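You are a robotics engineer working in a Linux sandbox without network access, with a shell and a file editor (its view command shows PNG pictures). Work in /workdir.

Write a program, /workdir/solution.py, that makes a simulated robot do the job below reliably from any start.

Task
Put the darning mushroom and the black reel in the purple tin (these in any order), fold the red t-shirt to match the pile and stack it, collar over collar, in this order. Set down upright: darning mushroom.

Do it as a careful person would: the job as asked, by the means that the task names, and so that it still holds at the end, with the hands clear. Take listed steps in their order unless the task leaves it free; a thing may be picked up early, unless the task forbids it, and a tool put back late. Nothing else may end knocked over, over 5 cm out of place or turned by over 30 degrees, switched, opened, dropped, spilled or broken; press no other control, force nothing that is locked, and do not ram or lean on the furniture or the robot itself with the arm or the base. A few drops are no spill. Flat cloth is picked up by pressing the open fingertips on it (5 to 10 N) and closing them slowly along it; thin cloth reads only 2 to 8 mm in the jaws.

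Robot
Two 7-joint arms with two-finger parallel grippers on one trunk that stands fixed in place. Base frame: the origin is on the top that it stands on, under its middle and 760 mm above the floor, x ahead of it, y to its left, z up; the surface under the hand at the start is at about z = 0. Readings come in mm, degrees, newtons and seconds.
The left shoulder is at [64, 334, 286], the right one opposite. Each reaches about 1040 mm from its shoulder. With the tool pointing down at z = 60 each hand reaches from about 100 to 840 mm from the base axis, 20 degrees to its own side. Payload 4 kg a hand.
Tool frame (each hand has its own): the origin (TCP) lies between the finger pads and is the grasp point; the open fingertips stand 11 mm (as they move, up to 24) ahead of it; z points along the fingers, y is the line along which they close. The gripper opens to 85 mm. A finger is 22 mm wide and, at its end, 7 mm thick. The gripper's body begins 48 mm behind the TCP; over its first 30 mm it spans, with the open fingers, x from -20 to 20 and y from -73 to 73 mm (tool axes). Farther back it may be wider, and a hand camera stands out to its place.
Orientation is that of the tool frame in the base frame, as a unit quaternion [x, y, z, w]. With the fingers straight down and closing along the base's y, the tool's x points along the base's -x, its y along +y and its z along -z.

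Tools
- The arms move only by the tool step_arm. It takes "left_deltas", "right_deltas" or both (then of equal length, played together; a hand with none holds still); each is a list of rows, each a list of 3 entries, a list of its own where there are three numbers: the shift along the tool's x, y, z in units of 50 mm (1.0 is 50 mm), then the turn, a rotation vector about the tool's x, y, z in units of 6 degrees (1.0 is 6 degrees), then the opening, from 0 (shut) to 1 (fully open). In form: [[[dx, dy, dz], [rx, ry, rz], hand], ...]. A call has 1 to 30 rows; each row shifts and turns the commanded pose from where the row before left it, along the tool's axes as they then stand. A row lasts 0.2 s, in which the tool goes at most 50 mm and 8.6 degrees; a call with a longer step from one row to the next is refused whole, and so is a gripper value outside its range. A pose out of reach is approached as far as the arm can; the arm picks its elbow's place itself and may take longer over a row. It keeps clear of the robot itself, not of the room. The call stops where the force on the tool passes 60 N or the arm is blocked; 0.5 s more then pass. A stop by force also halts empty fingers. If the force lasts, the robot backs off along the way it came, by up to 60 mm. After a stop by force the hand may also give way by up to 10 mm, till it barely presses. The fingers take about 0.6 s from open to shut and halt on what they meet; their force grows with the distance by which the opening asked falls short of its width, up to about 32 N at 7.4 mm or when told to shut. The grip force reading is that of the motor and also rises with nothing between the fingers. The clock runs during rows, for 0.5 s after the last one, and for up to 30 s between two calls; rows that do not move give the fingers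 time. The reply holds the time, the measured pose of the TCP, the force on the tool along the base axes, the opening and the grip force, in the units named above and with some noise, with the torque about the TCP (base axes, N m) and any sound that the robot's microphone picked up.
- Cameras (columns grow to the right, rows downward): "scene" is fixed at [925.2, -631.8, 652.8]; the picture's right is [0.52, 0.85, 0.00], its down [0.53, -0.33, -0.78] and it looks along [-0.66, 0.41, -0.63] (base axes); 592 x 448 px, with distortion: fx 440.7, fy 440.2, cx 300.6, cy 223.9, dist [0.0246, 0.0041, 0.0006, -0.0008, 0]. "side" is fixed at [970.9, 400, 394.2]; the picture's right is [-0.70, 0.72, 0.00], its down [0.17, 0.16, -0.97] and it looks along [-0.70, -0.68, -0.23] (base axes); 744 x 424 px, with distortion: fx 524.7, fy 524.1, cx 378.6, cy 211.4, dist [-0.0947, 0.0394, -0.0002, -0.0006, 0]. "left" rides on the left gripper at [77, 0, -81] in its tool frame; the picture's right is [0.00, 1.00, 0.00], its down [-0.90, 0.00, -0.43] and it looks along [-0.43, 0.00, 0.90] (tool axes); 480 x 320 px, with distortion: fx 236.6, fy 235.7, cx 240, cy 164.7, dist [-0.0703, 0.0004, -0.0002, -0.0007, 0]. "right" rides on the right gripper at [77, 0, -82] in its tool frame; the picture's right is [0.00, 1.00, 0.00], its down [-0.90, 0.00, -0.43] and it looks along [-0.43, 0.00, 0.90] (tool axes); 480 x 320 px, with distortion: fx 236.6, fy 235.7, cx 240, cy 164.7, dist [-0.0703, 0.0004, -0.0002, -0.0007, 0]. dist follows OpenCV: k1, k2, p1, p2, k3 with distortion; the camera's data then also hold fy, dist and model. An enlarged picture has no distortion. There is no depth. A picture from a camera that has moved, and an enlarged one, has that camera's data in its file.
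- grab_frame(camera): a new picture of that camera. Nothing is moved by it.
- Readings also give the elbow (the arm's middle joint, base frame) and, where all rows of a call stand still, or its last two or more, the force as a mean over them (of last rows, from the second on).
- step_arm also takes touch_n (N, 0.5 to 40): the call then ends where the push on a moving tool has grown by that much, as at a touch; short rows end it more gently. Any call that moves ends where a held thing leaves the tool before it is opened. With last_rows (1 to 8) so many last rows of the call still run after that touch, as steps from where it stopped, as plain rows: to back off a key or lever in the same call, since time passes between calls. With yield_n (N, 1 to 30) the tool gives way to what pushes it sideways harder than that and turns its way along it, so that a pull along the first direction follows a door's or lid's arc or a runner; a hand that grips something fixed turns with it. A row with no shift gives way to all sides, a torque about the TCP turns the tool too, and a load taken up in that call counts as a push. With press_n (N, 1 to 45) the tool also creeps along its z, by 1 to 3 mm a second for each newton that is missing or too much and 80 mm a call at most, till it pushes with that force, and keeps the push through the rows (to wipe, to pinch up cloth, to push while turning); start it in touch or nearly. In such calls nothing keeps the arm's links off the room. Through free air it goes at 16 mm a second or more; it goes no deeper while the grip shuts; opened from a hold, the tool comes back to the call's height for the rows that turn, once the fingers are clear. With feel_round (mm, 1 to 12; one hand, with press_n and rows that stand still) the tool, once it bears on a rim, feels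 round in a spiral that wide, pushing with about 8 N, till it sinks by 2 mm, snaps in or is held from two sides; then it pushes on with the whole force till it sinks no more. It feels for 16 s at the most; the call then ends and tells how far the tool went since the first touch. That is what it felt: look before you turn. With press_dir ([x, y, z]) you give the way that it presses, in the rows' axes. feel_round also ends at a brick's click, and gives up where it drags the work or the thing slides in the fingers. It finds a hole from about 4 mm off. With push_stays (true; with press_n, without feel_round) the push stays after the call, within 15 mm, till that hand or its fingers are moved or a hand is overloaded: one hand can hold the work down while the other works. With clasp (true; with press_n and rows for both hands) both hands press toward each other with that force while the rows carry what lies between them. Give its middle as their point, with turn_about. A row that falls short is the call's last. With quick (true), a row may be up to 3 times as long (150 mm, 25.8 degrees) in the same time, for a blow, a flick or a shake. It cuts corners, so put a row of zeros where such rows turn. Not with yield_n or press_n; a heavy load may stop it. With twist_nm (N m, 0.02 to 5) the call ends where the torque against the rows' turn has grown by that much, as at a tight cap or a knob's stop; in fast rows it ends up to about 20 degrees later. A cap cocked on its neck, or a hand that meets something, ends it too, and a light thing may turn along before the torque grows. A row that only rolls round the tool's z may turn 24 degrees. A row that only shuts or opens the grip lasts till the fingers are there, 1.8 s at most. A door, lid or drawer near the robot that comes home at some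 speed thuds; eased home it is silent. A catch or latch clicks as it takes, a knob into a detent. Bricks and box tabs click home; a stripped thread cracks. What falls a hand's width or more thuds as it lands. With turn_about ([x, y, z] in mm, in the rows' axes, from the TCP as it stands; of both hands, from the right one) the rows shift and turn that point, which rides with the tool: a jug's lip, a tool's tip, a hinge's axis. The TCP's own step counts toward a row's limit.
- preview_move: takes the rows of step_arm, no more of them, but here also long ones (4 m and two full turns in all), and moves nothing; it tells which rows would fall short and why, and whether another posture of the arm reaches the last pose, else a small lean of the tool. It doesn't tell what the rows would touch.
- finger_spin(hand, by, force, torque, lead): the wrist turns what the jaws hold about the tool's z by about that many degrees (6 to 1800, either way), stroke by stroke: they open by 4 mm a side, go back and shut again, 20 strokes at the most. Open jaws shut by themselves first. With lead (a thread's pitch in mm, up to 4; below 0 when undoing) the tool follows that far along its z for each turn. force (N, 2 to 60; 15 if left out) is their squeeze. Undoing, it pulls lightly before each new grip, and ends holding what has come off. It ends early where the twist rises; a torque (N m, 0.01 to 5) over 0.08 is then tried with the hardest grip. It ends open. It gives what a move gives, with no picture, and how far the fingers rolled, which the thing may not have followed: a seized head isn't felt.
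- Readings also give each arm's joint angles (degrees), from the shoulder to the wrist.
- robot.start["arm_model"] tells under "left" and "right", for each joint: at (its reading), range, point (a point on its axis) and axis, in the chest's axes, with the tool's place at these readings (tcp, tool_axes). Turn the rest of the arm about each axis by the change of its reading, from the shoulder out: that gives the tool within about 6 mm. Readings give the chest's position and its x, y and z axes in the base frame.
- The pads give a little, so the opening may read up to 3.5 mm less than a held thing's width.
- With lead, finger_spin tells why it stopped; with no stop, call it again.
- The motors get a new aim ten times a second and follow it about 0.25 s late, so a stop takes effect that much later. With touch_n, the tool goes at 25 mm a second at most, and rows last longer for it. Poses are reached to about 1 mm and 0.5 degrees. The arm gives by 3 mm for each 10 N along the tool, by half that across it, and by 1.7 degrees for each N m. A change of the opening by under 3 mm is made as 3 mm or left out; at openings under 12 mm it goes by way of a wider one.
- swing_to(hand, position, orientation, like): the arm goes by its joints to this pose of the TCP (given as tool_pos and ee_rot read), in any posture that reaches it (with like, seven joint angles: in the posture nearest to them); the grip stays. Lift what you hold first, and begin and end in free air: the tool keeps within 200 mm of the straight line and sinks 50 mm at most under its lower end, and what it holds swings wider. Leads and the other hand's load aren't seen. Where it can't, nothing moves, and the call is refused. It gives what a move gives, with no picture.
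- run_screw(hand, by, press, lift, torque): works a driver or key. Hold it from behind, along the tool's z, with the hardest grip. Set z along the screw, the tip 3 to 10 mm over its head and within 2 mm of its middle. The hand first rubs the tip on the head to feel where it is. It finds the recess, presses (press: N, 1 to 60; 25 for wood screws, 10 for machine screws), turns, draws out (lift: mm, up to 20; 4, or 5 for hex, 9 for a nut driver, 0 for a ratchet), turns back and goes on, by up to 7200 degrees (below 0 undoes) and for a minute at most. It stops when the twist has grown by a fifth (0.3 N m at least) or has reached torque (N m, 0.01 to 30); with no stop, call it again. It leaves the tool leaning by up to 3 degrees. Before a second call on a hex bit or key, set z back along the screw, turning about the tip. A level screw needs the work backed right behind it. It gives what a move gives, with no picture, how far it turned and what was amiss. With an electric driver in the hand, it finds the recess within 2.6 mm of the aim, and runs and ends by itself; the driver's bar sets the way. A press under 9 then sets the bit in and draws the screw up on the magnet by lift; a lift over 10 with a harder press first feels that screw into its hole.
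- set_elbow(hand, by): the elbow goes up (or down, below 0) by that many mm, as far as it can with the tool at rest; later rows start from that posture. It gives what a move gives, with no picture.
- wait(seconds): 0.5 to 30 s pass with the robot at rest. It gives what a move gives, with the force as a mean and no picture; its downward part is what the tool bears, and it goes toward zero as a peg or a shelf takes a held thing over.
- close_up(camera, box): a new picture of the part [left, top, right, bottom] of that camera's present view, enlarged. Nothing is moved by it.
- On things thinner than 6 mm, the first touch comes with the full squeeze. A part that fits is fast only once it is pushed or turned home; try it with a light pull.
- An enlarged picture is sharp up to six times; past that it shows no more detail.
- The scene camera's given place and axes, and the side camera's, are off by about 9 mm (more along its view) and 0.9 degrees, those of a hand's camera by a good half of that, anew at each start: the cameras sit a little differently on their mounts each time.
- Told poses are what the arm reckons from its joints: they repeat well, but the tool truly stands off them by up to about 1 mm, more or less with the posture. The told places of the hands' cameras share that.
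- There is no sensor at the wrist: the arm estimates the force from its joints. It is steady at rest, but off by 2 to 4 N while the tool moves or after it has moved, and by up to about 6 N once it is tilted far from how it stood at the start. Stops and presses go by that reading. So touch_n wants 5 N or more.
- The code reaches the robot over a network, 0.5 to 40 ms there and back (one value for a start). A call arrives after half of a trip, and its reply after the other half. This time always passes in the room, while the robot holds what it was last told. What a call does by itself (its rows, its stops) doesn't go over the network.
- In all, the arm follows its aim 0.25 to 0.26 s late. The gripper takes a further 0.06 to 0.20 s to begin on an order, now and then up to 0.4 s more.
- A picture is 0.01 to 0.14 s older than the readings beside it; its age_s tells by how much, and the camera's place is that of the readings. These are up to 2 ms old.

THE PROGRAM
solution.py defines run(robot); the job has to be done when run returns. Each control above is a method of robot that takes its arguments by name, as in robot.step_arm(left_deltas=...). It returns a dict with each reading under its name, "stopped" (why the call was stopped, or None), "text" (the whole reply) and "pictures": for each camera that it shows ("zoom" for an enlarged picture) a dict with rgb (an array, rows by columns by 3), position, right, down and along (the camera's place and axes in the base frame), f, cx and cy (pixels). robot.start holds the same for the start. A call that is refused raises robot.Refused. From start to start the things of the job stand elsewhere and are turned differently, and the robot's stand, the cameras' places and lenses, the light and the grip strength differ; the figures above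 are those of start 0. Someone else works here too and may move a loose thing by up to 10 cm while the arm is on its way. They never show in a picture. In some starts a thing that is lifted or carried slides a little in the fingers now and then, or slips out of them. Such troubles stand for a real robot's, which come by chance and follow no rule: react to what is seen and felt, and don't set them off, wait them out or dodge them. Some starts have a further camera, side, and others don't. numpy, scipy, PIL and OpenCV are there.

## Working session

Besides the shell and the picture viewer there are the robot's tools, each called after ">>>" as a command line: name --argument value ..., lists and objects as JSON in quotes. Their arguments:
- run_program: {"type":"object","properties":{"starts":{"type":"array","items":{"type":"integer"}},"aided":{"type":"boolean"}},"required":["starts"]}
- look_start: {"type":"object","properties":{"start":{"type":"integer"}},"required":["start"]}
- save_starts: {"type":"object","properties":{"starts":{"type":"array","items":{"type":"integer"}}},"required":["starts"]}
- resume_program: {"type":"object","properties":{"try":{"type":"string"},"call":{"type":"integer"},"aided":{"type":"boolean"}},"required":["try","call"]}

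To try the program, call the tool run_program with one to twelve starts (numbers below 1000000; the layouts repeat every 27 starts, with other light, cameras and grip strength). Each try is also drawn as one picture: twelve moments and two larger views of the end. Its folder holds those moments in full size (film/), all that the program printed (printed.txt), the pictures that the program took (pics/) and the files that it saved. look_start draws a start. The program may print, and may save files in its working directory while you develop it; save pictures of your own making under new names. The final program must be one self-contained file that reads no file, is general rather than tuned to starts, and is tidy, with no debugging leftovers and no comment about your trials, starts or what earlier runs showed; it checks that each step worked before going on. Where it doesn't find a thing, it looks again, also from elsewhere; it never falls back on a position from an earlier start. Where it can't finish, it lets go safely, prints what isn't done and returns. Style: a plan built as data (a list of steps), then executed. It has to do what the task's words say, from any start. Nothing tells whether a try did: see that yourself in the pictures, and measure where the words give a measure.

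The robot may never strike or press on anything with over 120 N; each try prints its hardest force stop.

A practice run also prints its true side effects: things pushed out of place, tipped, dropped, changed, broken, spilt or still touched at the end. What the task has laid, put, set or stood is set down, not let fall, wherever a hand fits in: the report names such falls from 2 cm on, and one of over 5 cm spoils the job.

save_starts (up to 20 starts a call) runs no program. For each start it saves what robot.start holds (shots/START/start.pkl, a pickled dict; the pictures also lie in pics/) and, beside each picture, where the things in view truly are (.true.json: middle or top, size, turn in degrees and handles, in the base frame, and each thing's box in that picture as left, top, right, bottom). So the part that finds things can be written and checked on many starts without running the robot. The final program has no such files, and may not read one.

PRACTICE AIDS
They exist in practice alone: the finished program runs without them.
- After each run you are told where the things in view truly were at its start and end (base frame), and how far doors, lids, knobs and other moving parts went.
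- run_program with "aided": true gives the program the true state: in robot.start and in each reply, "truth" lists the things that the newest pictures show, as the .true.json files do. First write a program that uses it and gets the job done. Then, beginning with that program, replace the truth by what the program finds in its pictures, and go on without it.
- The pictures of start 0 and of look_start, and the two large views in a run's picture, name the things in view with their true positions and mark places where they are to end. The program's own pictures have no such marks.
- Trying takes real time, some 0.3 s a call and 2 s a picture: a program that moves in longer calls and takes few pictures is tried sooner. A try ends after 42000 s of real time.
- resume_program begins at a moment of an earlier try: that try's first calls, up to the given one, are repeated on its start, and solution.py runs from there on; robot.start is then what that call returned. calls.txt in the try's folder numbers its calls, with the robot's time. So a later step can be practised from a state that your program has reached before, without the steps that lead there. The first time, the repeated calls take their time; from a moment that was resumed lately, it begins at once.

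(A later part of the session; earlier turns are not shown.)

>>> run_program --starts '[1,2,5,6,7,10,16,21,22,23]' --aided true

```text
start 1: the program ran to its end; ended at 90 s after 104 calls; force stops 2, the hardest at 66 N; side effects: none; picture: runs/007_start1/film.png
truly, at the start (base frame, mm): darning mushroom middle [157.0, 375.0, 41.0], turned 90.0 degrees; purple tin top [185.0, 245.0, 13.0], turned 90.0 degrees; black reel middle [223.0, 410.0, 29.0], turned 90.0 degrees; red t-shirt middle [333.0, -121.0, 32.0], its own corners (two of the hem, then the upper outer ends) [[254.0, -125.0, 1.0], [326.0, -116.0, 1.0], [382.0, -219.0, 1.0], [278.0, -44.0, 1.0]], the middle of its top edge [417.0, -143.0, 5.0], 20% lying open; folded yellow t-shirt middle [404.0, 280.0, 40.0], turned 91.0 degrees; folded teal t-shirt middle [405.0, 288.0, 19.0], turned 89.0 degrees; white pile board middle [405.0, 285.0, 5.0], turned 90.0 degrees; wrist strap middle [224.0, 630.0, 2.0]; small work board middle [185.0, 300.0, 5.0], turned 90.0 degrees; charging cable plug middle [175.0, 648.0, 3.0], turned 126.0 degrees; purple tin middle [185.0, 245.0, 27.0], turned 90.0 degrees
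truly, at the end (base frame, mm): darning mushroom middle [157.0, 375.0, 41.0], turned 90.0 degrees; purple tin top [185.0, 245.0, 13.0], turned 90.0 degrees; black reel middle [223.0, 410.0, 29.0], turned 90.0 degrees; red t-shirt middle [321.0, -129.0, 10.0], its own corners (two of the hem, then the upper outer ends) [[288.0, -274.0, 2.0], [434.0, -113.0, 2.0], [210.0, 102.0, 15.0], [310.0, -333.0, 1.0]], the middle of its top edge [275.0, -127.0, 2.0], 53% lying open; folded yellow t-shirt middle [404.0, 280.0, 40.0], turned 91.0 degrees; purple tin middle [185.0, 245.0, 27.0], turned 90.0 degrees; folded teal t-shirt middle [405.0, 288.0, 19.0], turned 89.0 degrees; white pile board middle [405.0, 285.0, 5.0], turned 90.0 degrees; blue shorts middle [431.0, -541.0, 31.0], its own corners (two of the hem, then the upper outer ends) [[480.0, -557.0, 1.0], [438.0, -442.0, 1.0], [397.0, -490.0, 1.0], [400.0, -535.0, 1.0]], the middle of its top edge [338.0, -571.0, 5.0], 26% lying open; small work board middle [185.0, 300.0, 5.0], turned 90.0 degrees
truly, parts that move: blue door tag turns from -35 (shut) to 35 (open) degrees: -0 at the start, -0 to -0 on the way, -0 at the end; door key turns from -35 (shut) to 35 (open) degrees: 0 at the start, 0 to 0 on the way, 0 at the end; black door tag turns from -35 (shut) to 35 (open) degrees: -0 at the start, -0 to -0 on the way, -0 at the end; bead loop turns from -35 (shut) to 35 (open) degrees: 0 at the start, 0 to 0 on the way, 0 at the end

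start 2: the program ran to its end; ended at 87 s after 103 calls; force stops 1, the hardest at 90 N; side effects: none; picture: runs/007_start2/film.png
truly, at the start (base frame, mm): darning mushroom middle [157.0, 375.0, 41.0], turned 90.0 degrees; purple tin top [185.0, 245.0, 13.0], turned 90.0 degrees; black reel middle [223.0, 410.0, 29.0], turned 90.0 degrees; red t-shirt middle [327.0, -139.0, 32.0], its own corners (two of the hem, then the upper outer ends) [[406.0, -134.0, 1.0], [334.0, -143.0, 1.0], [278.0, -41.0, 1.0], [382.0, -216.0, 1.0]], the middle of its top edge [243.0, -117.0, 5.0], 20% lying open; folded yellow t-shirt middle [405.0, 260.0, 40.0], turned 91.0 degrees; folded teal t-shirt middle [406.0, 269.0, 19.0], turned 89.0 degrees; white pile board middle [406.0, 265.0, 5.0], turned 90.0 degrees; purple tin middle [185.0, 245.0, 27.0], turned 90.0 degrees; wrist strap middle [224.0, 630.0, 2.0]; small work board middle [185.0, 300.0, 5.0], turned 90.0 degrees; charging cable plug middle [175.0, 648.0, 3.0], turned 126.0 degrees
truly, at the end (base frame, mm): darning mushroom middle [157.0, 375.0, 41.0], turned 90.0 degrees; purple tin top [185.0, 245.0, 13.0], turned 90.0 degrees; black reel middle [223.0, 410.0, 29.0], turned 90.0 degrees; red t-shirt middle [303.0, -116.0, 9.0], its own corners (two of the hem, then the upper outer ends) [[249.0, -357.0, 8.0], [240.0, -193.0, 16.0], [219.0, 128.0, 15.0], [389.0, -290.0, 10.0]], the middle of its top edge [220.0, -102.0, 2.0], 45% lying open; folded yellow t-shirt middle [408.0, 261.0, 40.0], turned 90.0 degrees; purple tin middle [185.0, 245.0, 27.0], turned 90.0 degrees; folded teal t-shirt middle [406.0, 269.0, 19.0], turned 89.0 degrees; white pile board middle [406.0, 265.0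, 5.0], turned 90.0 degrees; blue shorts middle [431.0, -541.0, 31.0], its own corners (two of the hem, then the upper outer ends) [[480.0, -557.0, 1.0], [438.0, -441.0, 1.0], [397.0, -490.0, 1.0], [400.0, -534.0, 1.0]], the middle of its top edge [338.0, -571.0, 5.0], 26% lying open; small work board middle [185.0, 300.0, 5.0], turned 90.0 degrees
truly, parts that move: blue door tag turns from -35 (shut) to 35 (open) degrees: -0 at the start, -0 to -0 on the way, -0 at the end; door key turns from -35 (shut) to 35 (open) degrees: 0 at the start, 0 to 0 on the way, 0 at the end; bead loop turns from -35 (shut) to 35 (open) degrees: 0 at the start, 0 to 0 on the way, 0 at the end; black door tag turns from -35 (shut) to 35 (open) degrees: -0 at the start, -0 to -0 on the way, -0 at the end; key fob turns from -35 (shut) to 35 (open) degrees: -0 at the start, -0 to -0 on the way, -0 at the end

start 5: the program ran to its end; ended at 105 s after 105 calls; force stops 0; side effects: none; picture: runs/007_start5/film.png
truly, at the start (base frame, mm): darning mushroom middle [157.0, 375.0, 41.0], turned 90.0 degrees; purple tin top [185.0, 245.0, 13.0], turned 90.0 degrees; black reel middle [223.0, 410.0, 29.0], turned 90.0 degrees; red t-shirt middle [333.0, -121.0, 32.0], its own corners (two of the hem, then the upper outer ends) [[254.0, -125.0, 1.0], [326.0, -116.0, 1.0], [382.0, -219.0, 1.0], [278.0, -44.0, 1.0]], the middle of its top edge [417.0, -143.0, 5.0], 20% lying open; folded yellow t-shirt middle [404.0, 280.0, 40.0], turned 91.0 degrees; wrist strap middle [224.0, 630.0, 2.0]; folded teal t-shirt middle [405.0, 289.0, 19.0], turned 89.0 degrees; white pile board middle [405.0, 285.0, 5.0], turned 90.0 degrees; charging cable plug middle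 [175.0, 648.0, 3.0], turned 126.0 degrees; power bank middle [139.0, 715.0, 12.0], turned 80.0 degrees; purple tin middle [185.0, 245.0, 27.0], turned 90.0 degrees
truly, at the end (base frame, mm): darning mushroom middle [157.0, 375.0, 41.0], turned 90.0 degrees; purple tin top [185.0, 245.0, 13.0], turned 90.0 degrees; black reel middle [223.0, 410.0, 29.0], turned 90.0 degrees; red t-shirt middle [296.0, -64.0, 12.0], its own corners (two of the hem, then the upper outer ends) [[448.0, -208.0, 12.0], [234.0, -226.0, 12.0], [191.0, -9.0, 34.0], [437.0, -16.0, 10.0]], the middle of its top edge [282.0, 37.0, 7.0], 62% lying open; folded yellow t-shirt middle [404.0, 280.0, 40.0], turned 91.0 degrees; purple tin middle [185.0, 245.0, 27.0], turned 90.0 degrees; folded teal t-shirt middle [405.0, 289.0, 19.0], turned 89.0 degrees; white pile board middle [405.0, 285.0, 5.0], turned 90.0 degrees
truly, parts that move: cream card box inner wall turns from 90 (shut) to 0 (open) degrees: -0 at the start, -0 to -0 on the way, -0 at the end; cream card box wall top turns from 90 (shut) to 0 (open) degrees: -0 at the start, -0 to -0 on the way, -0 at the end; cream card box front wall turns from 90 (shut) to 0 (open) degrees: -0 at the start, -0 to -0 on the way, -0 at the end; blue door tag turns from -35 (shut) to 35 (open) degrees: -0 at the start, -0 to -0 on the way, -0 at the end; cream card box right side turns from 90 (shut) to 0 (open) degrees: 0 at the start, 0 to 0 on the way, 0 at the end; cream card box right back ear turns from 90 (shut) to 0 (open) degrees: 0 at the start, 0 to 0 on the way, 0 at the end; door key turns from -35 (shut) to 35 (open) degrees: 0 at the start, 0 to 0 on the way, 0 at the end; black door tag turns from -35 (shut) to 35 (open) degrees: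 -0 at the start, -0 to -0 on the way, -0 at the end

start 6: the program ran to its end; ended at 92 s after 104 calls; force stops 0; side effects: none; picture: runs/007_start6/film.png
truly, at the start (base frame, mm): darning mushroom middle [157.0, 375.0, 41.0], turned 90.0 degrees; purple tin top [185.0, 245.0, 13.0], turned 90.0 degrees; black reel middle [223.0, 410.0, 29.0], turned 90.0 degrees; red t-shirt middle [330.0, -143.0, 35.0], its own corners (two of the hem, then the upper outer ends) [[323.0, -187.0, 1.0], [303.0, -137.0, 2.0], [320.0, -27.0, 1.0], [388.0, -183.0, 1.0]], the middle of its top edge [331.0, -114.0, 56.0], 18% lying open; folded yellow t-shirt middle [404.0, 280.0, 40.0], turned 91.0 degrees; folded teal t-shirt middle [405.0, 288.0, 19.0], turned 89.0 degrees; white pile board middle [405.0, 285.0, 5.0], turned 90.0 degrees; wrist strap middle [224.0, 630.0, 2.0]; small work board middle [185.0, 300.0, 5.0], turned 90.0 degrees; charging cable plug middle [175.0, 648.0, 3.0], turned 126.0 degrees; purple tin middle [185.0, 245.0, 27.0], turned 90.0 degrees
truly, at the end (base frame, mm): darning mushroom middle [157.0, 375.0, 41.0], turned 90.0 degrees; purple tin top [185.0, 245.0, 13.0], turned 90.0 degrees; black reel middle [223.0, 410.0, 29.0], turned 90.0 degrees; red t-shirt middle [300.0, -129.0, 12.0], its own corners (two of the hem, then the upper outer ends) [[387.0, -215.0, 13.0], [462.0, -49.0, 7.0], [139.0, 42.0, 15.0], [352.0, -304.0, 4.0]], the middle of its top edge [217.0, -105.0, 6.0], 46% lying open; folded yellow t-shirt middle [404.0, 280.0, 40.0], turned 91.0 degrees; purple tin middle [185.0, 245.0, 27.0], turned 90.0 degrees; folded teal t-shirt middle [405.0, 288.0, 19.0], turned 89.0 degrees; white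 pile board middle [405.0, 285.0, 5.0], turned 90.0 degrees; blue shorts middle [431.0, -541.0, 31.0], its own corners (two of the hem, then the upper outer ends) [[480.0, -557.0, 1.0], [438.0, -442.0, 1.0], [397.0, -490.0, 1.0], [400.0, -535.0, 1.0]], the middle of its top edge [338.0, -571.0, 5.0], 26% lying open; small work board middle [185.0, 300.0, 5.0], turned 90.0 degrees
truly, parts that move: blue door tag turns from -35 (shut) to 35 (open) degrees: -0 at the start, -0 to -0 on the way, -0 at the end; door key turns from -35 (shut) to 35 (open) degrees: 0 at the start, 0 to 0 on the way, 0 at the end; black door tag turns from -35 (shut) to 35 (open) degrees: -0 at the start, -0 to -0 on the way, -0 at the end; bead loop turns from -35 (shut) to 35 (open) degrees: 0 at the start, 0 to 0 on the way, 0 at the end; key fob turns from -35 (shut) to 35 (open) degrees: -0 at the start, -0 to -0 on the way, -0 at the end

start 7: the program ran to its end; ended at 90 s after 104 calls; force stops 3, the hardest at 87 N; side effects: none; picture: runs/007_start7/film.png
truly, at the start (base frame, mm): darning mushroom middle [157.0, 375.0, 41.0], turned 90.0 degrees; purple tin top [185.0, 245.0, 13.0], turned 90.0 degrees; black reel middle [223.0, 410.0, 29.0], turned 90.0 degrees; red t-shirt middle [333.0, -121.0, 32.0], its own corners (two of the hem, then the upper outer ends) [[254.0, -125.0, 1.0], [326.0, -116.0, 1.0], [382.0, -219.0, 1.0], [278.0, -44.0, 1.0]], the middle of its top edge [417.0, -143.0, 5.0], 20% lying open; folded yellow t-shirt middle [404.0, 280.0, 40.0], turned 91.0 degrees; folded teal t-shirt middle [405.0, 289.0, 19.0], turned 89.0 degrees; white pile board middle [405.0, 285.0, 5.0], turned 90.0 degrees; purple tin middle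 [185.0, 245.0, 27.0], turned 90.0 degrees; wrist strap middle [224.0, 630.0, 2.0]; small work board middle [185.0, 300.0, 5.0], turned 90.0 degrees
truly, at the end (base frame, mm): darning mushroom middle [157.0, 375.0, 41.0], turned 90.0 degrees; purple tin top [185.0, 245.0, 13.0], turned 90.0 degrees; black reel middle [223.0, 410.0, 29.0], turned 90.0 degrees; red t-shirt middle [341.0, -130.0, 11.0], its own corners (two of the hem, then the upper outer ends) [[270.0, -196.0, 2.0], [383.0, -171.0, 23.0], [287.0, 58.0, 12.0], [257.0, -278.0, 1.0]], the middle of its top edge [225.0, -129.0, 2.0], 46% lying open; folded yellow t-shirt middle [404.0, 280.0, 40.0], turned 91.0 degrees; purple tin middle [185.0, 245.0, 27.0], turned 90.0 degrees; folded teal t-shirt middle [405.0, 289.0, 19.0], turned 89.0 degrees; white pile board middle [405.0, 285.0, 5.0], turned 90.0 degrees; blue shorts middle [431.0, -541.0, 31.0], its own corners (two of the hem, then the upper outer ends) [[480.0, -557.0, 1.0], [438.0, -441.0, 1.0], [397.0, -490.0, 1.0], [400.0, -534.0, 1.0]], the middle of its top edge [338.0, -571.0, 5.0], 26% lying open; small work board middle [185.0, 300.0, 5.0], turned 90.0 degrees
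truly, parts that move: cream card box right back ear turns from 90 (shut) to 0 (open) degrees: 0 at the start, 0 to 0 on the way, 0 at the end; blue door tag turns from -35 (shut) to 35 (open) degrees: -0 at the start, -0 to -0 on the way, -0 at the end; door key turns from -35 (shut) to 35 (open) degrees: 0 at the start, 0 to 0 on the way, 0 at the end; black door tag turns from -35 (shut) to 35 (open) degrees: -0 at the start, -0 to -0 on the way, -0 at the end; bead loop turns from -35 (shut) to 35 (open) degrees: 0 at the start, 0 to 0 on the way, 0 at the end; key fob turns from -35 (shut) to 35 (open) degrees: -0 at the start, -0 to -0 on the way, -0 at the end

start 10: the program ran to its end; ended at 99 s after 101 calls; force stops 1, the hardest at 67 N; side effects: child tee is still touched; picture: runs/007_start10/film.png
truly, at the start (base frame, mm): darning mushroom middle [157.0, 375.0, 41.0], turned 90.0 degrees; purple tin top [185.0, 245.0, 13.0], turned 90.0 degrees; black reel middle [223.0, 410.0, 29.0], turned 90.0 degrees; red t-shirt middle [327.0, -139.0, 32.0], its own corners (two of the hem, then the upper outer ends) [[406.0, -134.0, 1.0], [334.0, -143.0, 1.0], [278.0, -41.0, 1.0], [382.0, -216.0, 1.0]], the middle of its top edge [243.0, -117.0, 5.0], 20% lying open; folded yellow t-shirt middle [404.0, 280.0, 40.0], turned 91.0 degrees; folded teal t-shirt middle [405.0, 289.0, 19.0], turned 89.0 degrees; white pile board middle [405.0, 285.0, 5.0], turned 90.0 degrees; wrist strap middle [224.0, 630.0, 2.0]; purple tin middle [185.0, 245.0, 27.0], turned 90.0 degrees; small work board middle [185.0, 300.0, 5.0], turned 90.0 degrees; charging cable plug middle [175.0, 648.0, 3.0], turned 126.0 degrees
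truly, at the end (base frame, mm): darning mushroom middle [157.0, 375.0, 41.0], turned 90.0 degrees; purple tin top [185.0, 245.0, 13.0], turned 90.0 degrees; black reel middle [223.0, 410.0, 29.0], turned 90.0 degrees; red t-shirt middle [106.0, -194.0, 14.0], its own corners (two of the hem, then the upper outer ends) [[288.0, -92.0, 9.0], [215.0, -228.0, 23.0], [-36.0, -261.0, 23.0], [182.0, -79.0, 1.0]], the middle of its top edge [46.0, -285.0, 2.0], 33% lying open; folded yellow t-shirt middle [404.0, 280.0, 40.0], turned 91.0 degrees; purple tin middle [185.0, 245.0, 27.0], turned 90.0 degrees; folded teal t-shirt middle [405.0, 289.0, 19.0], turned 89.0 degrees; white pile board middle [405.0, 285.0, 5.0], turned 90.0 degrees; blue shorts middle [431.0, -541.0, 31.0], its own corners (two of the hem, then the upper outer ends) [[480.0, -557.0, 1.0], [438.0, -441.0, 1.0], [397.0, -490.0, 1.0], [400.0, -534.0, 1.0]], the middle of its top edge [338.0, -571.0, 5.0], 26% lying open; small work board middle [185.0, 300.0, 5.0], turned 90.0 degrees
truly, parts that move: blue door tag turns from -35 (shut) to 35 (open) degrees: -0 at the start, -0 to -0 on the way, -0 at the end; door key turns from -35 (shut) to 35 (open) degrees: 0 at the start, 0 to 0 on the way, 0 at the end; black door tag turns from -35 (shut) to 35 (open) degrees: -0 at the start, -0 to -0 on the way, -0 at the end; bead loop turns from -35 (shut) to 35 (open) degrees: 0 at the start, 0 to 0 on the way, 0 at the end; key fob turns from -35 (shut) to 35 (open) degrees: -0 at the start, -0 to -0 on the way, -0 at the end

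start 16: the program ran to its end; ended at 103 s after 105 calls; force stops 0; side effects: none; picture: runs/007_start16/film.png
truly, at the start (base frame, mm): darning mushroom middle [157.0, 375.0, 41.0], turned 90.0 degrees; purple tin top [185.0, 245.0, 13.0], turned 90.0 degrees; black reel middle [223.0, 410.0, 29.0], turned 90.0 degrees; red t-shirt middle [330.0, -117.0, 35.0], its own corners (two of the hem, then the upper outer ends) [[337.0, -73.0, 1.0], [357.0, -123.0, 2.0], [340.0, -232.0, 1.0], [272.0, -77.0, 1.0]], the middle of its top edge [330.0, -146.0, 57.0], 18% lying open; folded yellow t-shirt middle [404.0, 280.0, 40.0], turned 91.0 degrees; wrist strap middle [224.0, 630.0, 2.0]; folded teal t-shirt middle [405.0, 289.0, 19.0], turned 89.0 degrees; white pile board middle [405.0, 285.0, 5.0], turned 90.0 degrees; purple tin middle [185.0, 245.0, 27.0], turned 90.0 degrees; charging cable plug middle [175.0, 648.0, 3.0], turned 126.0 degrees; power bank middle [139.0, 715.0, 12.0], turned 80.0 degrees; small work board middle [185.0, 300.0, 5.0], turned 90.0 degrees
truly, at the end (base frame, mm): darning mushroom middle [157.0, 375.0, 41.0], turned 90.0 degrees; purple tin top [185.0, 245.0, 13.0], turned 90.0 degrees; black reel middle [223.0, 410.0, 29.0], turned 90.0 degrees; red t-shirt middle [314.0, -76.0, 8.0], its own corners (two of the hem, then the upper outer ends) [[181.0, -287.0, 28.0], [452.0, -298.0, 2.0], [325.0, -16.0, 22.0], [158.0, 30.0, 6.0]], the middle of its top edge [338.0, 112.0, 5.0], 72% lying open; folded yellow t-shirt middle [404.0, 280.0, 40.0], turned 91.0 degrees; purple tin middle [185.0, 245.0, 27.0], turned 90.0 degrees; folded teal t-shirt middle [405.0, 289.0, 19.0], turned 89.0 degrees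; white pile board middle [405.0, 285.0, 5.0], turned 90.0 degrees; small work board middle [185.0, 300.0, 5.0], turned 90.0 degrees; blue shorts middle [431.0, -541.0, 31.0], its own corners (two of the hem, then the upper outer ends) [[480.0, -557.0, 1.0], [438.0, -441.0, 1.0], [397.0, -490.0, 1.0], [400.0, -534.0, 1.0]], the middle of its top edge [338.0, -571.0, 5.0], 26% lying open
truly, parts that move: blue door tag turns from -35 (shut) to 35 (open) degrees: -0 at the start, -0 to -0 on the way, -0 at the end; door key turns from -35 (shut) to 35 (open) degrees: 0 at the start, 0 to 0 on the way, 0 at the end; black door tag turns from -35 (shut) to 35 (open) degrees: -0 at the start, -0 to -0 on the way, -0 at the end; bead loop turns from -35 (shut) to 35 (open) degrees: 0 at the start, 0 to 0 on the way, 0 at the end; key fob turns from -35 (shut) to 35 (open) degrees: -0 at the start, -0 to -0 on the way, -0 at the end; cellar key turns from -35 (shut) to 35 (open) degrees: 0 at the start, 0 to 0 on the way, 0 at the end

start 21: the program ran to its end; ended at 100 s after 103 calls; force stops 0; side effects: none; picture: runs/007_start21/film.png
truly, at the start (base frame, mm): darning mushroom middle [157.0, 375.0, 41.0], turned 90.0 degrees; purple tin top [185.0, 245.0, 13.0], turned 90.0 degrees; black reel middle [223.0, 410.0, 29.0], turned 90.0 degrees; red t-shirt middle [333.0, -121.0, 32.0], its own corners (two of the hem, then the upper outer ends) [[254.0, -125.0, 1.0], [326.0, -116.0, 1.0], [382.0, -219.0, 1.0], [278.0, -44.0, 1.0]], the middle of its top edge [417.0, -143.0, 5.0], 20% lying open; sewing thread middle [252.0, 480.0, 0.0]; folded yellow t-shirt middle [404.0, 280.0, 41.0], turned 91.0 degrees; folded teal t-shirt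 middle [405.0, 288.0, 19.0], turned 89.0 degrees; wrist strap middle [224.0, 630.0, 2.0]; white pile board middle [405.0, 285.0, 5.0], turned 90.0 degrees; charging cable plug middle [175.0, 648.0, 3.0], turned 126.0 degrees; purple tin middle [185.0, 245.0, 27.0], turned 90.0 degrees; small work board middle [185.0, 300.0, 5.0], turned 90.0 degrees; power bank middle [139.0, 715.0, 12.0], turned 80.0 degrees
truly, at the end (base frame, mm): darning mushroom middle [157.0, 375.0, 41.0], turned 90.0 degrees; purple tin top [185.0, 245.0, 13.0], turned 90.0 degrees; black reel middle [223.0, 410.0, 29.0], turned 90.0 degrees; red t-shirt middle [368.0, -134.0, 8.0], its own corners (two of the hem, then the upper outer ends) [[578.0, -209.0, -47.0], [554.0, 0.0, 13.0], [257.0, -156.0, 36.0], [342.0, -284.0, 1.0]], the middle of its top edge [267.0, -127.0, 2.0], 63% lying open; folded yellow t-shirt middle [404.0, 280.0, 41.0], turned 91.0 degrees; purple tin middle [185.0, 245.0, 27.0], turned 90.0 degrees; folded teal t-shirt middle [405.0, 288.0, 19.0], turned 89.0 degrees; white pile board middle [405.0, 285.0, 5.0], turned 90.0 degrees; blue shorts middle [431.0, -541.0, 31.0], its own corners (two of the hem, then the upper outer ends) [[480.0, -557.0, 1.0], [438.0, -441.0, 1.0], [397.0, -490.0, 1.0], [400.0, -534.0, 1.0]], the middle of its top edge [338.0, -571.0, 5.0], 26% lying open; small work board middle [185.0, 300.0, 5.0], turned 90.0 degrees
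truly, parts that move: blue door tag turns from -35 (shut) to 35 (open) degrees: -0 at the start, -0 to -0 on the way, -0 at the end; door key turns from -35 (shut) to 35 (open) degrees: 0 at the start, 0 to 0 on the way, 0 at the end; black door tag turns from -35 (shut) to 35 (open) degrees: -0 at the start, -0 to -0 on the way, -0 at the end; bead loop turns from -35 (shut) to 35 (open) degrees: 0 at the start, 0 to 0 on the way, 0 at the end

start 22: the program ran to its end; ended at 102 s after 103 calls; force stops 5, the hardest at 92 N; side effects: pressed on the robot itself with the arm or base; picture: runs/007_start22/film.png
truly, at the start (base frame, mm): darning mushroom middle [157.0, 375.0, 41.0], turned 90.0 degrees; purple tin top [185.0, 245.0, 13.0], turned 90.0 degrees; black reel middle [223.0, 410.0, 29.0], turned 90.0 degrees; red t-shirt middle [330.0, -117.0, 35.0], its own corners (two of the hem, then the upper outer ends) [[337.0, -73.0, 1.0], [357.0, -123.0, 2.0], [340.0, -232.0, 1.0], [272.0, -77.0, 1.0]], the middle of its top edge [330.0, -146.0, 57.0], 18% lying open; folded yellow t-shirt middle [404.0, 280.0, 40.0], turned 91.0 degrees; folded teal t-shirt middle [405.0, 289.0, 19.0], turned 89.0 degrees; white pile board middle [405.0, 285.0, 5.0], turned 90.0 degrees; purple tin middle [185.0, 245.0, 27.0], turned 90.0 degrees; small work board middle [185.0, 300.0, 5.0], turned 90.0 degrees; wrist strap middle [224.0, 630.0, 2.0]
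truly, at the end (base frame, mm): darning mushroom middle [157.0, 375.0, 41.0], turned 90.0 degrees; purple tin top [185.0, 245.0, 13.0], turned 90.0 degrees; black reel middle [223.0, 410.0, 29.0], turned 90.0 degrees; red t-shirt middle [307.0, -163.0, 19.0], its own corners (two of the hem, then the upper outer ends) [[317.0, -129.0, 2.0], [291.0, -297.0, 12.0], [299.0, -276.0, 12.0], [166.0, -241.0, 10.0]], the middle of its top edge [387.0, -146.0, 42.0], 27% lying open; folded yellow t-shirt middle [404.0, 280.0, 40.0], turned 91.0 degrees; purple tin middle [185.0, 245.0, 27.0], turned 90.0 degrees; folded teal t-shirt middle [405.0, 289.0, 19.0], turned 89.0 degrees; white pile board middle [405.0, 285.0, 5.0], turned 90.0 degrees; small work board middle [185.0, 300.0, 5.0], turned 90.0 degrees; blue shorts middle [431.0, -541.0, 31.0], its own corners (two of the hem, then the upper outer ends) [[480.0, -557.0, 1.0], [438.0, -441.0, 1.0], [397.0, -490.0, 1.0], [400.0, -534.0, 1.0]], the middle of its top edge [338.0, -571.0, 5.0], 26% lying open
truly, parts that move: blue door tag turns from -35 (shut) to 35 (open) degrees: -0 at the start, -0 to -0 on the way, -0 at the end; door key turns from -35 (shut) to 35 (open) degrees: 0 at the start, 0 to 0 on the way, 0 at the end; bead loop turns from -35 (shut) to 35 (open) degrees: 0 at the start, 0 to 0 on the way, 0 at the end; black door tag turns from -35 (shut) to 35 (open) degrees: -0 at the start, -0 to -0 on the way, -0 at the end; key fob turns from -35 (shut) to 35 (open) degrees: -0 at the start, -0 to -0 on the way, -0 at the end; cellar key turns from -35 (shut) to 35 (open) degrees: 0 at the start, 0 to 0 on the way, 0 at the end

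start 23: the program ran to its end; ended at 99 s after 103 calls; force stops 0; side effects: none; picture: runs/007_start23/film.png
truly, at the start (base frame, mm): darning mushroom middle [157.0, 375.0, 41.0], turned 90.0 degrees; purple tin top [185.0, 245.0, 13.0], turned 90.0 degrees; black reel middle [223.0, 410.0, 29.0], turned 90.0 degrees; red t-shirt middle [330.0, -117.0, 35.0], its own corners (two of the hem, then the upper outer ends) [[337.0, -73.0, 1.0], [357.0, -123.0, 2.0], [339.0, -233.0, 1.0], [272.0, -77.0, 1.0]], the middle of its top edge [329.0, -146.0, 57.0], 18% lying open; folded yellow t-shirt middle [404.0, 280.0, 40.0], turned 91.0 degrees; wrist strap middle [224.0, 630.0, 2.0]; folded teal t-shirt middle [405.0, 288.0, 19.0], turned 89.0 degrees; white pile board middle [405.0, 285.0, 5.0], turned 90.0 degrees; charging cable plug middle [175.0, 648.0, 3.0], turned 126.0 degrees; purple tin middle [185.0, 245.0, 27.0], turned 90.0 degrees; power bank middle [139.0, 715.0, 12.0], turned 79.0 degrees; small work board middle [185.0, 300.0, 5.0], turned 90.0 degrees
truly, at the end (base frame, mm): darning mushroom middle [157.0, 375.0, 41.0], turned 90.0 degrees; purple tin top [185.0, 245.0, 13.0], turned 90.0 degrees; black reel middle [223.0, 410.0, 29.0], turned 90.0 degrees; red t-shirt middle [309.0, -67.0, 8.0], its own corners (two of the hem, then the upper outer ends) [[249.0, -271.0, 19.0], [432.0, -277.0, 21.0], [362.0, -22.0, 23.0], [143.0, 13.0, 10.0]], the middle of its top edge [329.0, 117.0, 4.0], 68% lying open; folded yellow t-shirt middle [404.0, 280.0, 40.0], turned 91.0 degrees; purple tin middle [185.0, 245.0, 27.0], turned 90.0 degrees; folded teal t-shirt middle [405.0, 288.0, 19.0], turned 89.0 degrees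; white pile board middle [405.0, 285.0, 5.0], turned 90.0 degrees; blue shorts middle [431.0, -541.0, 31.0], its own corners (two of the hem, then the upper outer ends) [[480.0, -557.0, 1.0], [438.0, -442.0, 1.0], [397.0, -490.0, 1.0], [400.0, -535.0, 1.0]], the middle of its top edge [338.0, -571.0, 5.0], 26% lying open; small work board middle [185.0, 300.0, 5.0], turned 90.0 degrees
truly, parts that move: blue door tag turns from -35 (shut) to 35 (open) degrees: -0 at the start, -0 to -0 on the way, -0 at the end; door key turns from -35 (shut) to 35 (open) degrees: 0 at the start, 0 to 0 on the way, 0 at the end; black door tag turns from -35 (shut) to 35 (open) degrees: -0 at the start, -0 to -0 on the way, -0 at the end; bead loop turns from -35 (shut) to 35 (open) degrees: 0 at the start, 0 to 0 on the way, 0 at the end; key fob turns from -35 (shut) to 35 (open) degrees: -0 at the start, -0 to -0 on the way, -0 at the end; cellar key turns from -35 (shut) to 35 (open) degrees: 0 at the start, 0 to 0 on the way, 0 at the end
```

```bash
cd /workdir; ls runs/007_start16 | head -100 | tr '\n' ' '; echo; cut -c1-170 runs/007_start16/log.txt; cat dev/mont.py
```

```text
calls.txt film film.png log.txt p000_heap0_left.pkl p001_heap1_left.pkl p002_hang_scene.pkl p003_hang_side.pkl p004_hang_left.pkl p005_line_scene.pkl p006_line_left.pkl p007_line_right.pkl p008_line_zleft.pkl p009_line_zright.pkl p010_ends0_left.pkl p011_ends0_right.pkl p012_ends1_left.pkl p013_ends1_right.pkl p014_spread_scene.pkl p015_spread_side.pkl p016_diag_scene.pkl p017_diag_left.pkl p018_diag_right.pkl p019_diag_zleft.pkl p020_diag_zright.pkl p021_side0_left.pkl p022_side0_right.pkl p023_side1_left.pkl p024_side1_right.pkl p025_raised_scene.pkl p026_raised_side.pkl p027_raised_left.pkl p028_raised_right.pkl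 p029_laid_scene.pkl p030_laid_side.pkl p031_laid_left.pkl p032_laid_right.pkl p033_flat_scene.pkl p034_flat_left.pkl p035_flat_right.pkl p036_flat_zleft.pkl p037_flat_zright.pkl p038_fold0_left.pkl p039_fold0_right.pkl p040_fold1_left.pkl p041_fold1_right.pkl p042_over_scene.pkl p043_over_side.pkl p044_over_left.pkl p045_over_right.pkl p046_let_scene.pkl p047_let_side.pkl p048_folded_scene.pkl p049_folded_left.pkl p050_folded_right.pkl p051_folded_zleft.pkl p052_folded_zright.pkl p053_fold0_left.pkl p054_fold0_right.pkl p055_fold1_left.pkl p056_fold1_right.pkl p057_over_scene.pkl p058_over_side.pkl p059_over_left.pkl p060_over_right.pkl p061_let_scene.pkl p062_let_side.pkl p063_folded_scene.pkl p064_folded_left.pkl p065_folded_right.pkl p066_folded_zleft.pkl p067_folded_zright.pkl pics printed.txt solution.py 
wall 00:48:40
{'w': 185, 'rt': 35, 'press': 1, 'tilt': 30, 'gap': 40, 'ins': 28}
ready [21s] t=4.2  | l [422 354 318] e0 F[ 0 -1 -1] g54.4/0 j[ -9 8 -6 96 1 76 -38] | r [ 428 -203 316] e1 F[1 2 1] g85.1/0 j[42 12 29 93 -6 77 41]
ready [23s] t=9.1  | l [ 342 -223 225] e3 F[ 0 0 -1] g39.0/0 j[ 56 48 -19 50 14 83 -75] | r [ 482 -479 300] e2 F[0 2 1] g85.1/0 j[ 14 24 50 85 -18 80 18]
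heap over [93s] t=10.8  | l [ 340 -224 29] e6 F[-1 2 11] g39.7/2 j[ 56 60 -17 64 18 59 -79] | r [ 482 -479 301] e2 F[0 2 2] g85.1/0 j[ 14 24 50 85 -18 80 18]
  truth heap0 [[337, -73, 1], [357, -123, 2], [341, -234, 1], [272, -77, 1], [338, -153, 46]] 0.18 114.0
heap shut [60s] t=12.4  | l [ 338 -213 30] e9 F[ 2 -4 18] g5.8/5 j[ 55 58 -17 69 18 55 -79] | r [ 482 -478 301] e3 F[1 1 1] g85.1/0 j[ 14 24 50 85 -18 80 18]
  truth heap1 [[337, -73, 1], [357, -123, 2], [339, -216, 2], [272, -77, 1], [337, -157, 42]] 0.18 113.0
lift [118s] t=16.5  | l [ 406 -231 545] e16 F[ 0 0 -1] g3.2/42 j[ 41 28 -33 41 15 75 -30] | r [ 400 -621 300] e1 F[0 0 1] g85.1/0 j[ -5 26 56 85 -22 81 21]
  truth hang [[476, -249, 69], [368, -280, 227], [411, -248, 523], [397, -226, 99], [354, -193, 337]] 0.1 546.0
drag [166s] t=22.1  | l [350 112 41] e2 F[2 0 1] g3.2/41 j[ 18 40 -28 116 30 38 8] | r [ 400 -621 300] e1 F[0 1 0] g85.1/0 j[ -5 26 56 85 -22 81 21]
drag open [42s] t=24.1  | l [350 119 161] e1 F[ 1 -2 -2] g32.3/0 j[ 9 26 -38 109 19 57 19] | r [ 400 -621 300] e1 F[1 1 0] g85.1/0 j[ -5 26 56 85 -22 81 21]
line look [8s] t=27.2  | l [301 130 400] e1 F[ 0 1 -3] g85.1/0 j[-19 -15 -30 104 -27 78 62] | r [ 300 -329 398] e2 F[ 1 -2 0] g85.1/0 j[ 20 -20 31 107 -10 82 70]
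  truth line [[425, -340, 10], [395, -131, 2], [327, 113, 10], [427, -232, 1], [392, -50, 2]] 0.39 46.0
ends over [23s] t=31.1  | l [324 105 26] e2 F[ 0 -1 9] g40.6/1 j[ 17 40 -23 118 14 31 -60] | r [ 422 -332 25] e2 F[ 0 -1 6] g40.3/1 j[ 15 39 21 117 -22 34 33]
  truth ends0 [[421, -345, 8], [395, -131, 2], [325, 115, 9], [427, -232, 1], [392, -50, 2]] 0.39 46.0
ends shut [67s] t=32.7  | l [328 88 28] e3 F[ 0 4 15] g4.8/11 j[ 20 41 -22 116 13 32 -62] | r [ 417 -316 26] e2 F[ 2 -4 8] g2.6/42 j[ 18 39 21 118 -22 33 31]
  truth ends1 [[410, -319, 9], [395, -131, 2], [325, 90, 15], [427, -232, 1], [392, -50, 2]] 0.38 46.0
dist 411.483745207569
up [73s] t=34.2  | l [328 86 140] e6 F[ 0 -2 -1] g4.8/10 j[ 24 23 -24 115 13 44 -68] | r [ 416 -314 142] e3 F[ 0 0 -1] g2.6/42 j[ 24 21 28 118 -14 45 25]
stretch [46s] t=35.3  | l [326 94 146] e1 F[0 0 0] g4.8/11 j[ 22 21 -24 117 12 44 -66] | r [ 418 -323 144] e1 F[-1 1 0] g2.6/41 j[ 22 21 28 118 -13 45 26]
tension 0.8664897386242886
stretch [41s] t=36.5  | l [325 102 145] e0 F[-1 -1 -1] g4.8/10 j[ 21 21 -24 118 12 44 -65] | r [ 420 -331 145] e0 F[0 0 0] g2.6/41 j[ 21 21 28 117 -14 45 27]
tension 0.4938732598881963
stretch [42s] t=37.6  | l [323 110 145] e0 F[ 0 -1 -1] g4.8/10 j[ 21 20 -24 119 12 44 -65] | r [ 422 -338 145] e1 F[0 1 1] g2.6/42 j[ 20 21 28 116 -14 46 28]
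tension 1.0328402337635632
stretch [36s] t=38.7  | l [321 117 146] e1 F[ 2 -1 0] g4.8/10 j[ 20 19 -24 120 12 43 -64] | r [ 424 -347 145] e0 F[0 2 1] g2.6/42 j[ 19 21 28 117 -14 45 29]
tension 1.5375014635051494
dist 467.4831379489962
spread [79s] t=40.9  | l [493 168 439] e2 F[ 0 0 -1] g4.8/9 j[-11 16 -22 70 -17 87 -23] | r [ 582 -262 441] e2 F[-1 0 0] g2.6/42 j[ 5 28 24 51 -36 104 21]
  truth spread [[579, -256, 423], [542, -76, 195], [493, 164, 425], [602, -143, 122], [550, 88, 214]] 0.21 437.0
lay [173s] t=45.8  | l [200 114 40] e3 F[ 1 0 -2] g4.8/10 j[ 14 39 -22 133 -22 26 -22] | r [ 293 -336 39] e1 F[ 0 -1 3] g2.6/42 j[-11 36 20 134 -46 41 85]
lay open [52s] t=47.9  | l [188 114 160] e0 F[ 1 -1 1] g31.7/0 j[ 13 17 -22 128 -22 51 -31] | r [ 284 -338 160] e1 F[ 0 -1 2] g32.3/0 j[ -4 16 28 129 -27 60 63]
diag look [9s] t=50.9  | l [301 130 400] e1 F[ 0 -1 -1] g85.1/0 j[ 7 -13 -13 104 -20 75 54] | r [ 302 -330 400] e2 F[ 0 0 -1] g84.8/0 j[ 7 -17 24 106 -15 85 77]
  truth diag [[286, -337, 2], [424, -95, 2], [187, 142, 13], [572, -141, 3], [435, 74, 2]] 0.7 25.0
side over [24s] t=54.6  | l [ 543 -150 24] e2 F[ 1 -1 2] g49.6/1 j[ 34 71 -24 40 16 73 98] | r [ 287 -320 23] e1 F[2 1 6] g50.6/0 j[ 15 36 5 132 9 29 15]
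  truth side0 [[286, -337, 2], [424, -95, 2], [187, 142, 13], [573, -141, 1], [435, 74, 2]] 0.7 25.0
side shut [54s] t=56.2  | l [ 531 -132 27] e5 F[ 2 -4 5] g3.5/13 j[ 32 67 -25 49 16 68 97] | r [ 276 -301 26] e3 F[ 4 -6 7] g4.5/15 j[ 18 35 4 133 8 28 12]
  truth side1 [[267, -310, 1], [425, -97, 1], [188, 142, 12], [559, -132, 15], [439, 71, 2]] 0.66 32.0
dist 306.8671333102063 rel {'left': np.float64(-179.44142689801845), 'right': np.float64(0.5585731019815512)}
raise [156s] t=60.6  | l [603 74 501] e5 F[ 1 0 -2] g3.5/13 j[ 8 27 -17 43 -8 87 59] | r [ 640 -218 431] e4 F[0 0 1] g3.5/42 j[ 2 34 4 40 -22 97 94]
  truth raised [[646, -212, 404], [648, -237, 184], [590, 18, 35], [619, 95, 484], [628, 107, 257]] 0.14 499.0
lay [173s] t=65.5  | l [134 18 33] e5 F[2 0 0] g3.5/12 j[ 76 35 -4 122 9 30 -5] | r [ 240 -269 35] e3 F[ 1 -1 3] g3.5/42 j[ -4 38 1 134 -24 36 125]
  truth laid [[230, -265, 8], [444, -283, 5], [576, 15, 0], [147, 42, 30], [333, 112, 5]] 0.81 43.0
lay open [58s] t=67.7  | l [126 16 156] e1 F[ 2 -2 -2] g31.7/0 j[ 72 20 -9 115 5 54 -1] | r [ 234 -268 156] e1 F[-1 -1 1] g31.7/0 j[ -2 17 3 129 -16 61 114]
flat look [13s] t=70.6  | l [298 129 400] e2 F[ 0 -1 1] g85.1/0 j[ 52 -15 19 106 -8 71 39] | r [ 301 -329 400] e1 F[0 1 0] g85.1/0 j[-11 -15 12 106 -19 87 84]
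  truth flat [[236, -270, 8], [444, -283, 5], [576, 15, 0], [132, 39, 30], [333, 112, 4]] 0.84 35.0
hem 208.42744540966768 span 445.6590625130381 len 388.5630579455541
fold over [28s] t=74.0  | l [152 8 26] e2 F[-1 0 7] g40.0/1 j[ 72 37 -4 120 8 31 6] | r [ 244 -253 28] e3 F[ 1 2 12] g40.3/2 j[ 33 44 -26 135 51 46 -14]
  truth fold0 [[234, -275, 2], [444, -283, 5], [576, 15, 0], [123, 36, 26], [333, 112, 5]] 0.85 29.0
fold shut [92s] t=76.2  | l [170 7 28] e3 F[-1 -1 14] g3.5/42 j[ 70 37 -4 119 9 32 8] | r [ 260 -252 29] e4 F[-6 0 20] g4.8/11 j[ 31 44 -25 132 51 47 -11]
  truth fold1 [[267, -273, 3], [441, -283, 5], [576, 16, 0], [152, 32, 31], [332, 112, 5]] 0.81 31.0
fold [190s] t=80.6  | l [218 12 80] e108 F[-1 -1 -2] g3.5/42 j[ 50 36 -11 108 0 51 29] | r [ 260 -248 28] e28 F[14 -2 46] g3.8/9 j[ 0 77 -73 122 61 92 -24]
   ! left hand out of reach, approached as far as the arm can: row 5 (row 5: the arm would meet the other arm; short by 8.0 mm and 1.0 degrees)
  truth over [[261, -270, 2], [439, -284, 5], [576, 16, 0], [178, 33, 63], [335, 114, 3]] 0.75 82.0
fold open [38s] t=81.9 stopped in row 3 (right hand): the arm was blocked; the commanded pose is now the measured one | l [254 8 63] e130 F[2 0 1] g25.3/0 j[ 39 46 -15 96
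   ! the left wrist leant on something, up to 62 N
   ! hardest press of base, trunk or arm so far: 57 N
   ! stops so far: 1
   ! stopped in row 3 (right hand): the arm was blocked; the commanded pose is now the measured one
  truth let [[234, -266, 1], [411, -297, 4], [573, 4, 4], [161, 28, 6], [336, 114, 5]] 0.78 44.0
press [30s] t=83.0 stopped in row 1 (left hand): the arm was blocked (arm near the other arm); the commanded pose is now the measured one | l [255 7 63] e82 F[ 1 -1 -1] g
   ! hardest press of base, trunk or arm so far: 57 N
   ! stops so far: 2
   ! stopped in row 1 (left hand): the arm was blocked (arm near the other arm); the commanded pose is now the measured one
folded look [47s] t=85.4  | l [299 130 400] e1 F[1 0 1] g85.1/0 j[ 15 -13 -7 104 -18 74 51] | r [ 300 -331 399] e1 F[ 0 0 -1] g84.8/0 j[ -75 57 -145 105 36 100 -4]
   ! hardest press of base, trunk or arm so far: 57 N
   ! stops so far: 2
  truth folded [[194, -285, 26], [412, -297, 4], [573, 4, 4], [158, 30, 6], [336, 114, 5]] 0.8 44.0
fold over [17s] t=88.8  | l [558 -20 27] e3 F[0 0 5] g40.6/0 j[ 12 54 -15 88 -32 31 95] | r [ 437 -271 26] e3 F[0 0 6] g40.0/0 j[-26 76 -82 115 81 89 4]
   ! hardest press of base, trunk or arm so far: 57 N
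   ! stops so far: 2
  truth fold0 [[194, -285, 26], [414, -297, 2], [573, 2, 4], [158, 30, 6], [336, 114, 5]] 0.8 44.0
fold shut [46s] t=90.4  | l [541 -18 28] e3 F[ 3 -1 7] g1.9/39 j[ 12 53 -17 92 -32 28 96] | r [ 420 -272 27] e3 F[5 1 8] g0.0/18 j[-25 75 -82 118 81 88 0]
   ! hardest press of base, trunk or arm so far: 57 N
   ! stops so far: 2
  truth fold1 [[194, -285, 26], [420, -298, 2], [560, -10, 9], [158, 30, 6], [338, 112, 5]] 0.81 44.0
fold [108s] t=93.7  | l [314 -23 34] e5 F[-1 0 -1] g1.6/37 j[ 32 62 -48 145 -42 -76 79] | r [ 449 -268 33] e3 F[ 0 0 -2] g0.0/18 j[ -9 72 -71 128 97 96 -26]
   ! hardest press of base, trunk or arm so far: 57 N
   ! stops so far: 2
  truth over [[181, -287, 28], [452, -298, 2], [335, -14, 28], [158, 30, 6], [338, 112, 5]] 0.71 44.0
fold open [51s] t=96.7  | l [307 -25 54] e104 F[0 0 0] g25.0/0 j[ 22 91 -86 145 -50 -112 109] | r [ 424 -268 71] e85 F[ 2 1 -3] g25.0/0 j[ -8 67 -76 132 90 97 -29]
   ! left hand out of reach, approached as far as the arm can: row 5 (row 5: joint 4 at its end (1 is at the shoulder); short by 23.0 mm and 0.0 degrees)
   ! hardest press of base, trunk or arm so far: 57 N
   ! stops so far: 2
  truth let [[181, -287, 28], [452, -298, 2], [328, -16, 23], [158, 30, 6], [338, 112, 5]] 0.72 44.0
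press [30s] t=100.5  | l [417 -22 143] e2 F[ 0 -1 -2] g0.0/34 j[ 9 78 -102 88 -102 -102 170] | r [ 420 -271 146] e0 F[ 1 0 -2] g0.0/33 j[-26 64 -94 112 66 98 6]
   ! hardest press of base, trunk or arm so far: 57 N
   ! stops so far: 2
folded look [7s] t=102.8  | l [299 130 400] e1 F[ 2 0 -2] g85.1/0 j[ -27 54 -141 104 -130 -101 146] | r [ 299 -330 400] e1 F[ 2 0 -1] g85.1/0 j[ -74 57 -146 105 36 100 -5
   ! hardest press of base, trunk or arm so far: 57 N
   ! stops so far: 2
  truth folded [[181, -287, 28], [452, -298, 2], [325, -16, 22], [158, 30, 6], [338, 112, 5]] 0.72 44.0
wall 01:29:49
import sys,pickle,glob,numpy as np,cv2
from PIL import Image
def mont(files,out,h=330,cols=4,gamma=.75):
    ims=[]
    for f in files:
        im=pickle.load(open(f,'rb'))['rgb'] if f.endswith('pkl') else np.array(Image.open(f).convert('RGB'))
        im=(255*(im/255.)**gamma).astype('u1'); w=int(h*1.5)
        k=min(h/im.shape[0],w/im.shape[1]); im=cv2.resize(im,None,fx=k,fy=k,interpolation=cv2.INTER_AREA)
        o=np.zeros((h,w,3),'u1'); o[:im.shape[0],:im.shape[1]]=im[:h,:w]
        p=f.split('/'); cv2.putText(o,[x for x in p if 'start' in x][0].split('start')[1]+' '+p[-1][:-4],(3,14),0,.5,(255,255,0),1); ims.append(o)
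    while len(ims)%cols: ims.append(ims[0]*0)
    Image.fromarray(np.vstack([np.hstack(ims[i:i+cols]) for i in range(0,len(ims),cols)])).save(out)
if __name__=='__main__':
    mont([f for g in sys.argv[3:] for f in sorted(glob.glob(g))],'/workdir/view/a.png',int(sys.argv[1]),int(sys.argv[2]))
```

```bash
cd /workdir; python3 dev/mont.py 300 4 'runs/007_start16/*_line_scene.pkl' 'runs/007_start16/*spread_scene.pkl' 'runs/007_start16/*diag_scene.pkl' 'runs/007_start16/*raised_side.pkl' 'runs/007_start5/*_line_scene.pkl' 'runs/007_start5/*spread_scene.pkl' 'runs/007_start5/*diag_scene.pkl' 'runs/007_start5/*raised_side.pkl' 'runs/007_start16/*flat_scene.pkl' 'runs/007_start16/*flat_right.pkl' 'runs/007_start5/*flat_scene.pkl' 'runs/007_start5/*flat_right.pkl' 'runs/007_start5/*folded_scene.pkl' 'runs/007_start5/*folded_right.pkl'
```

```text
(no output)
```

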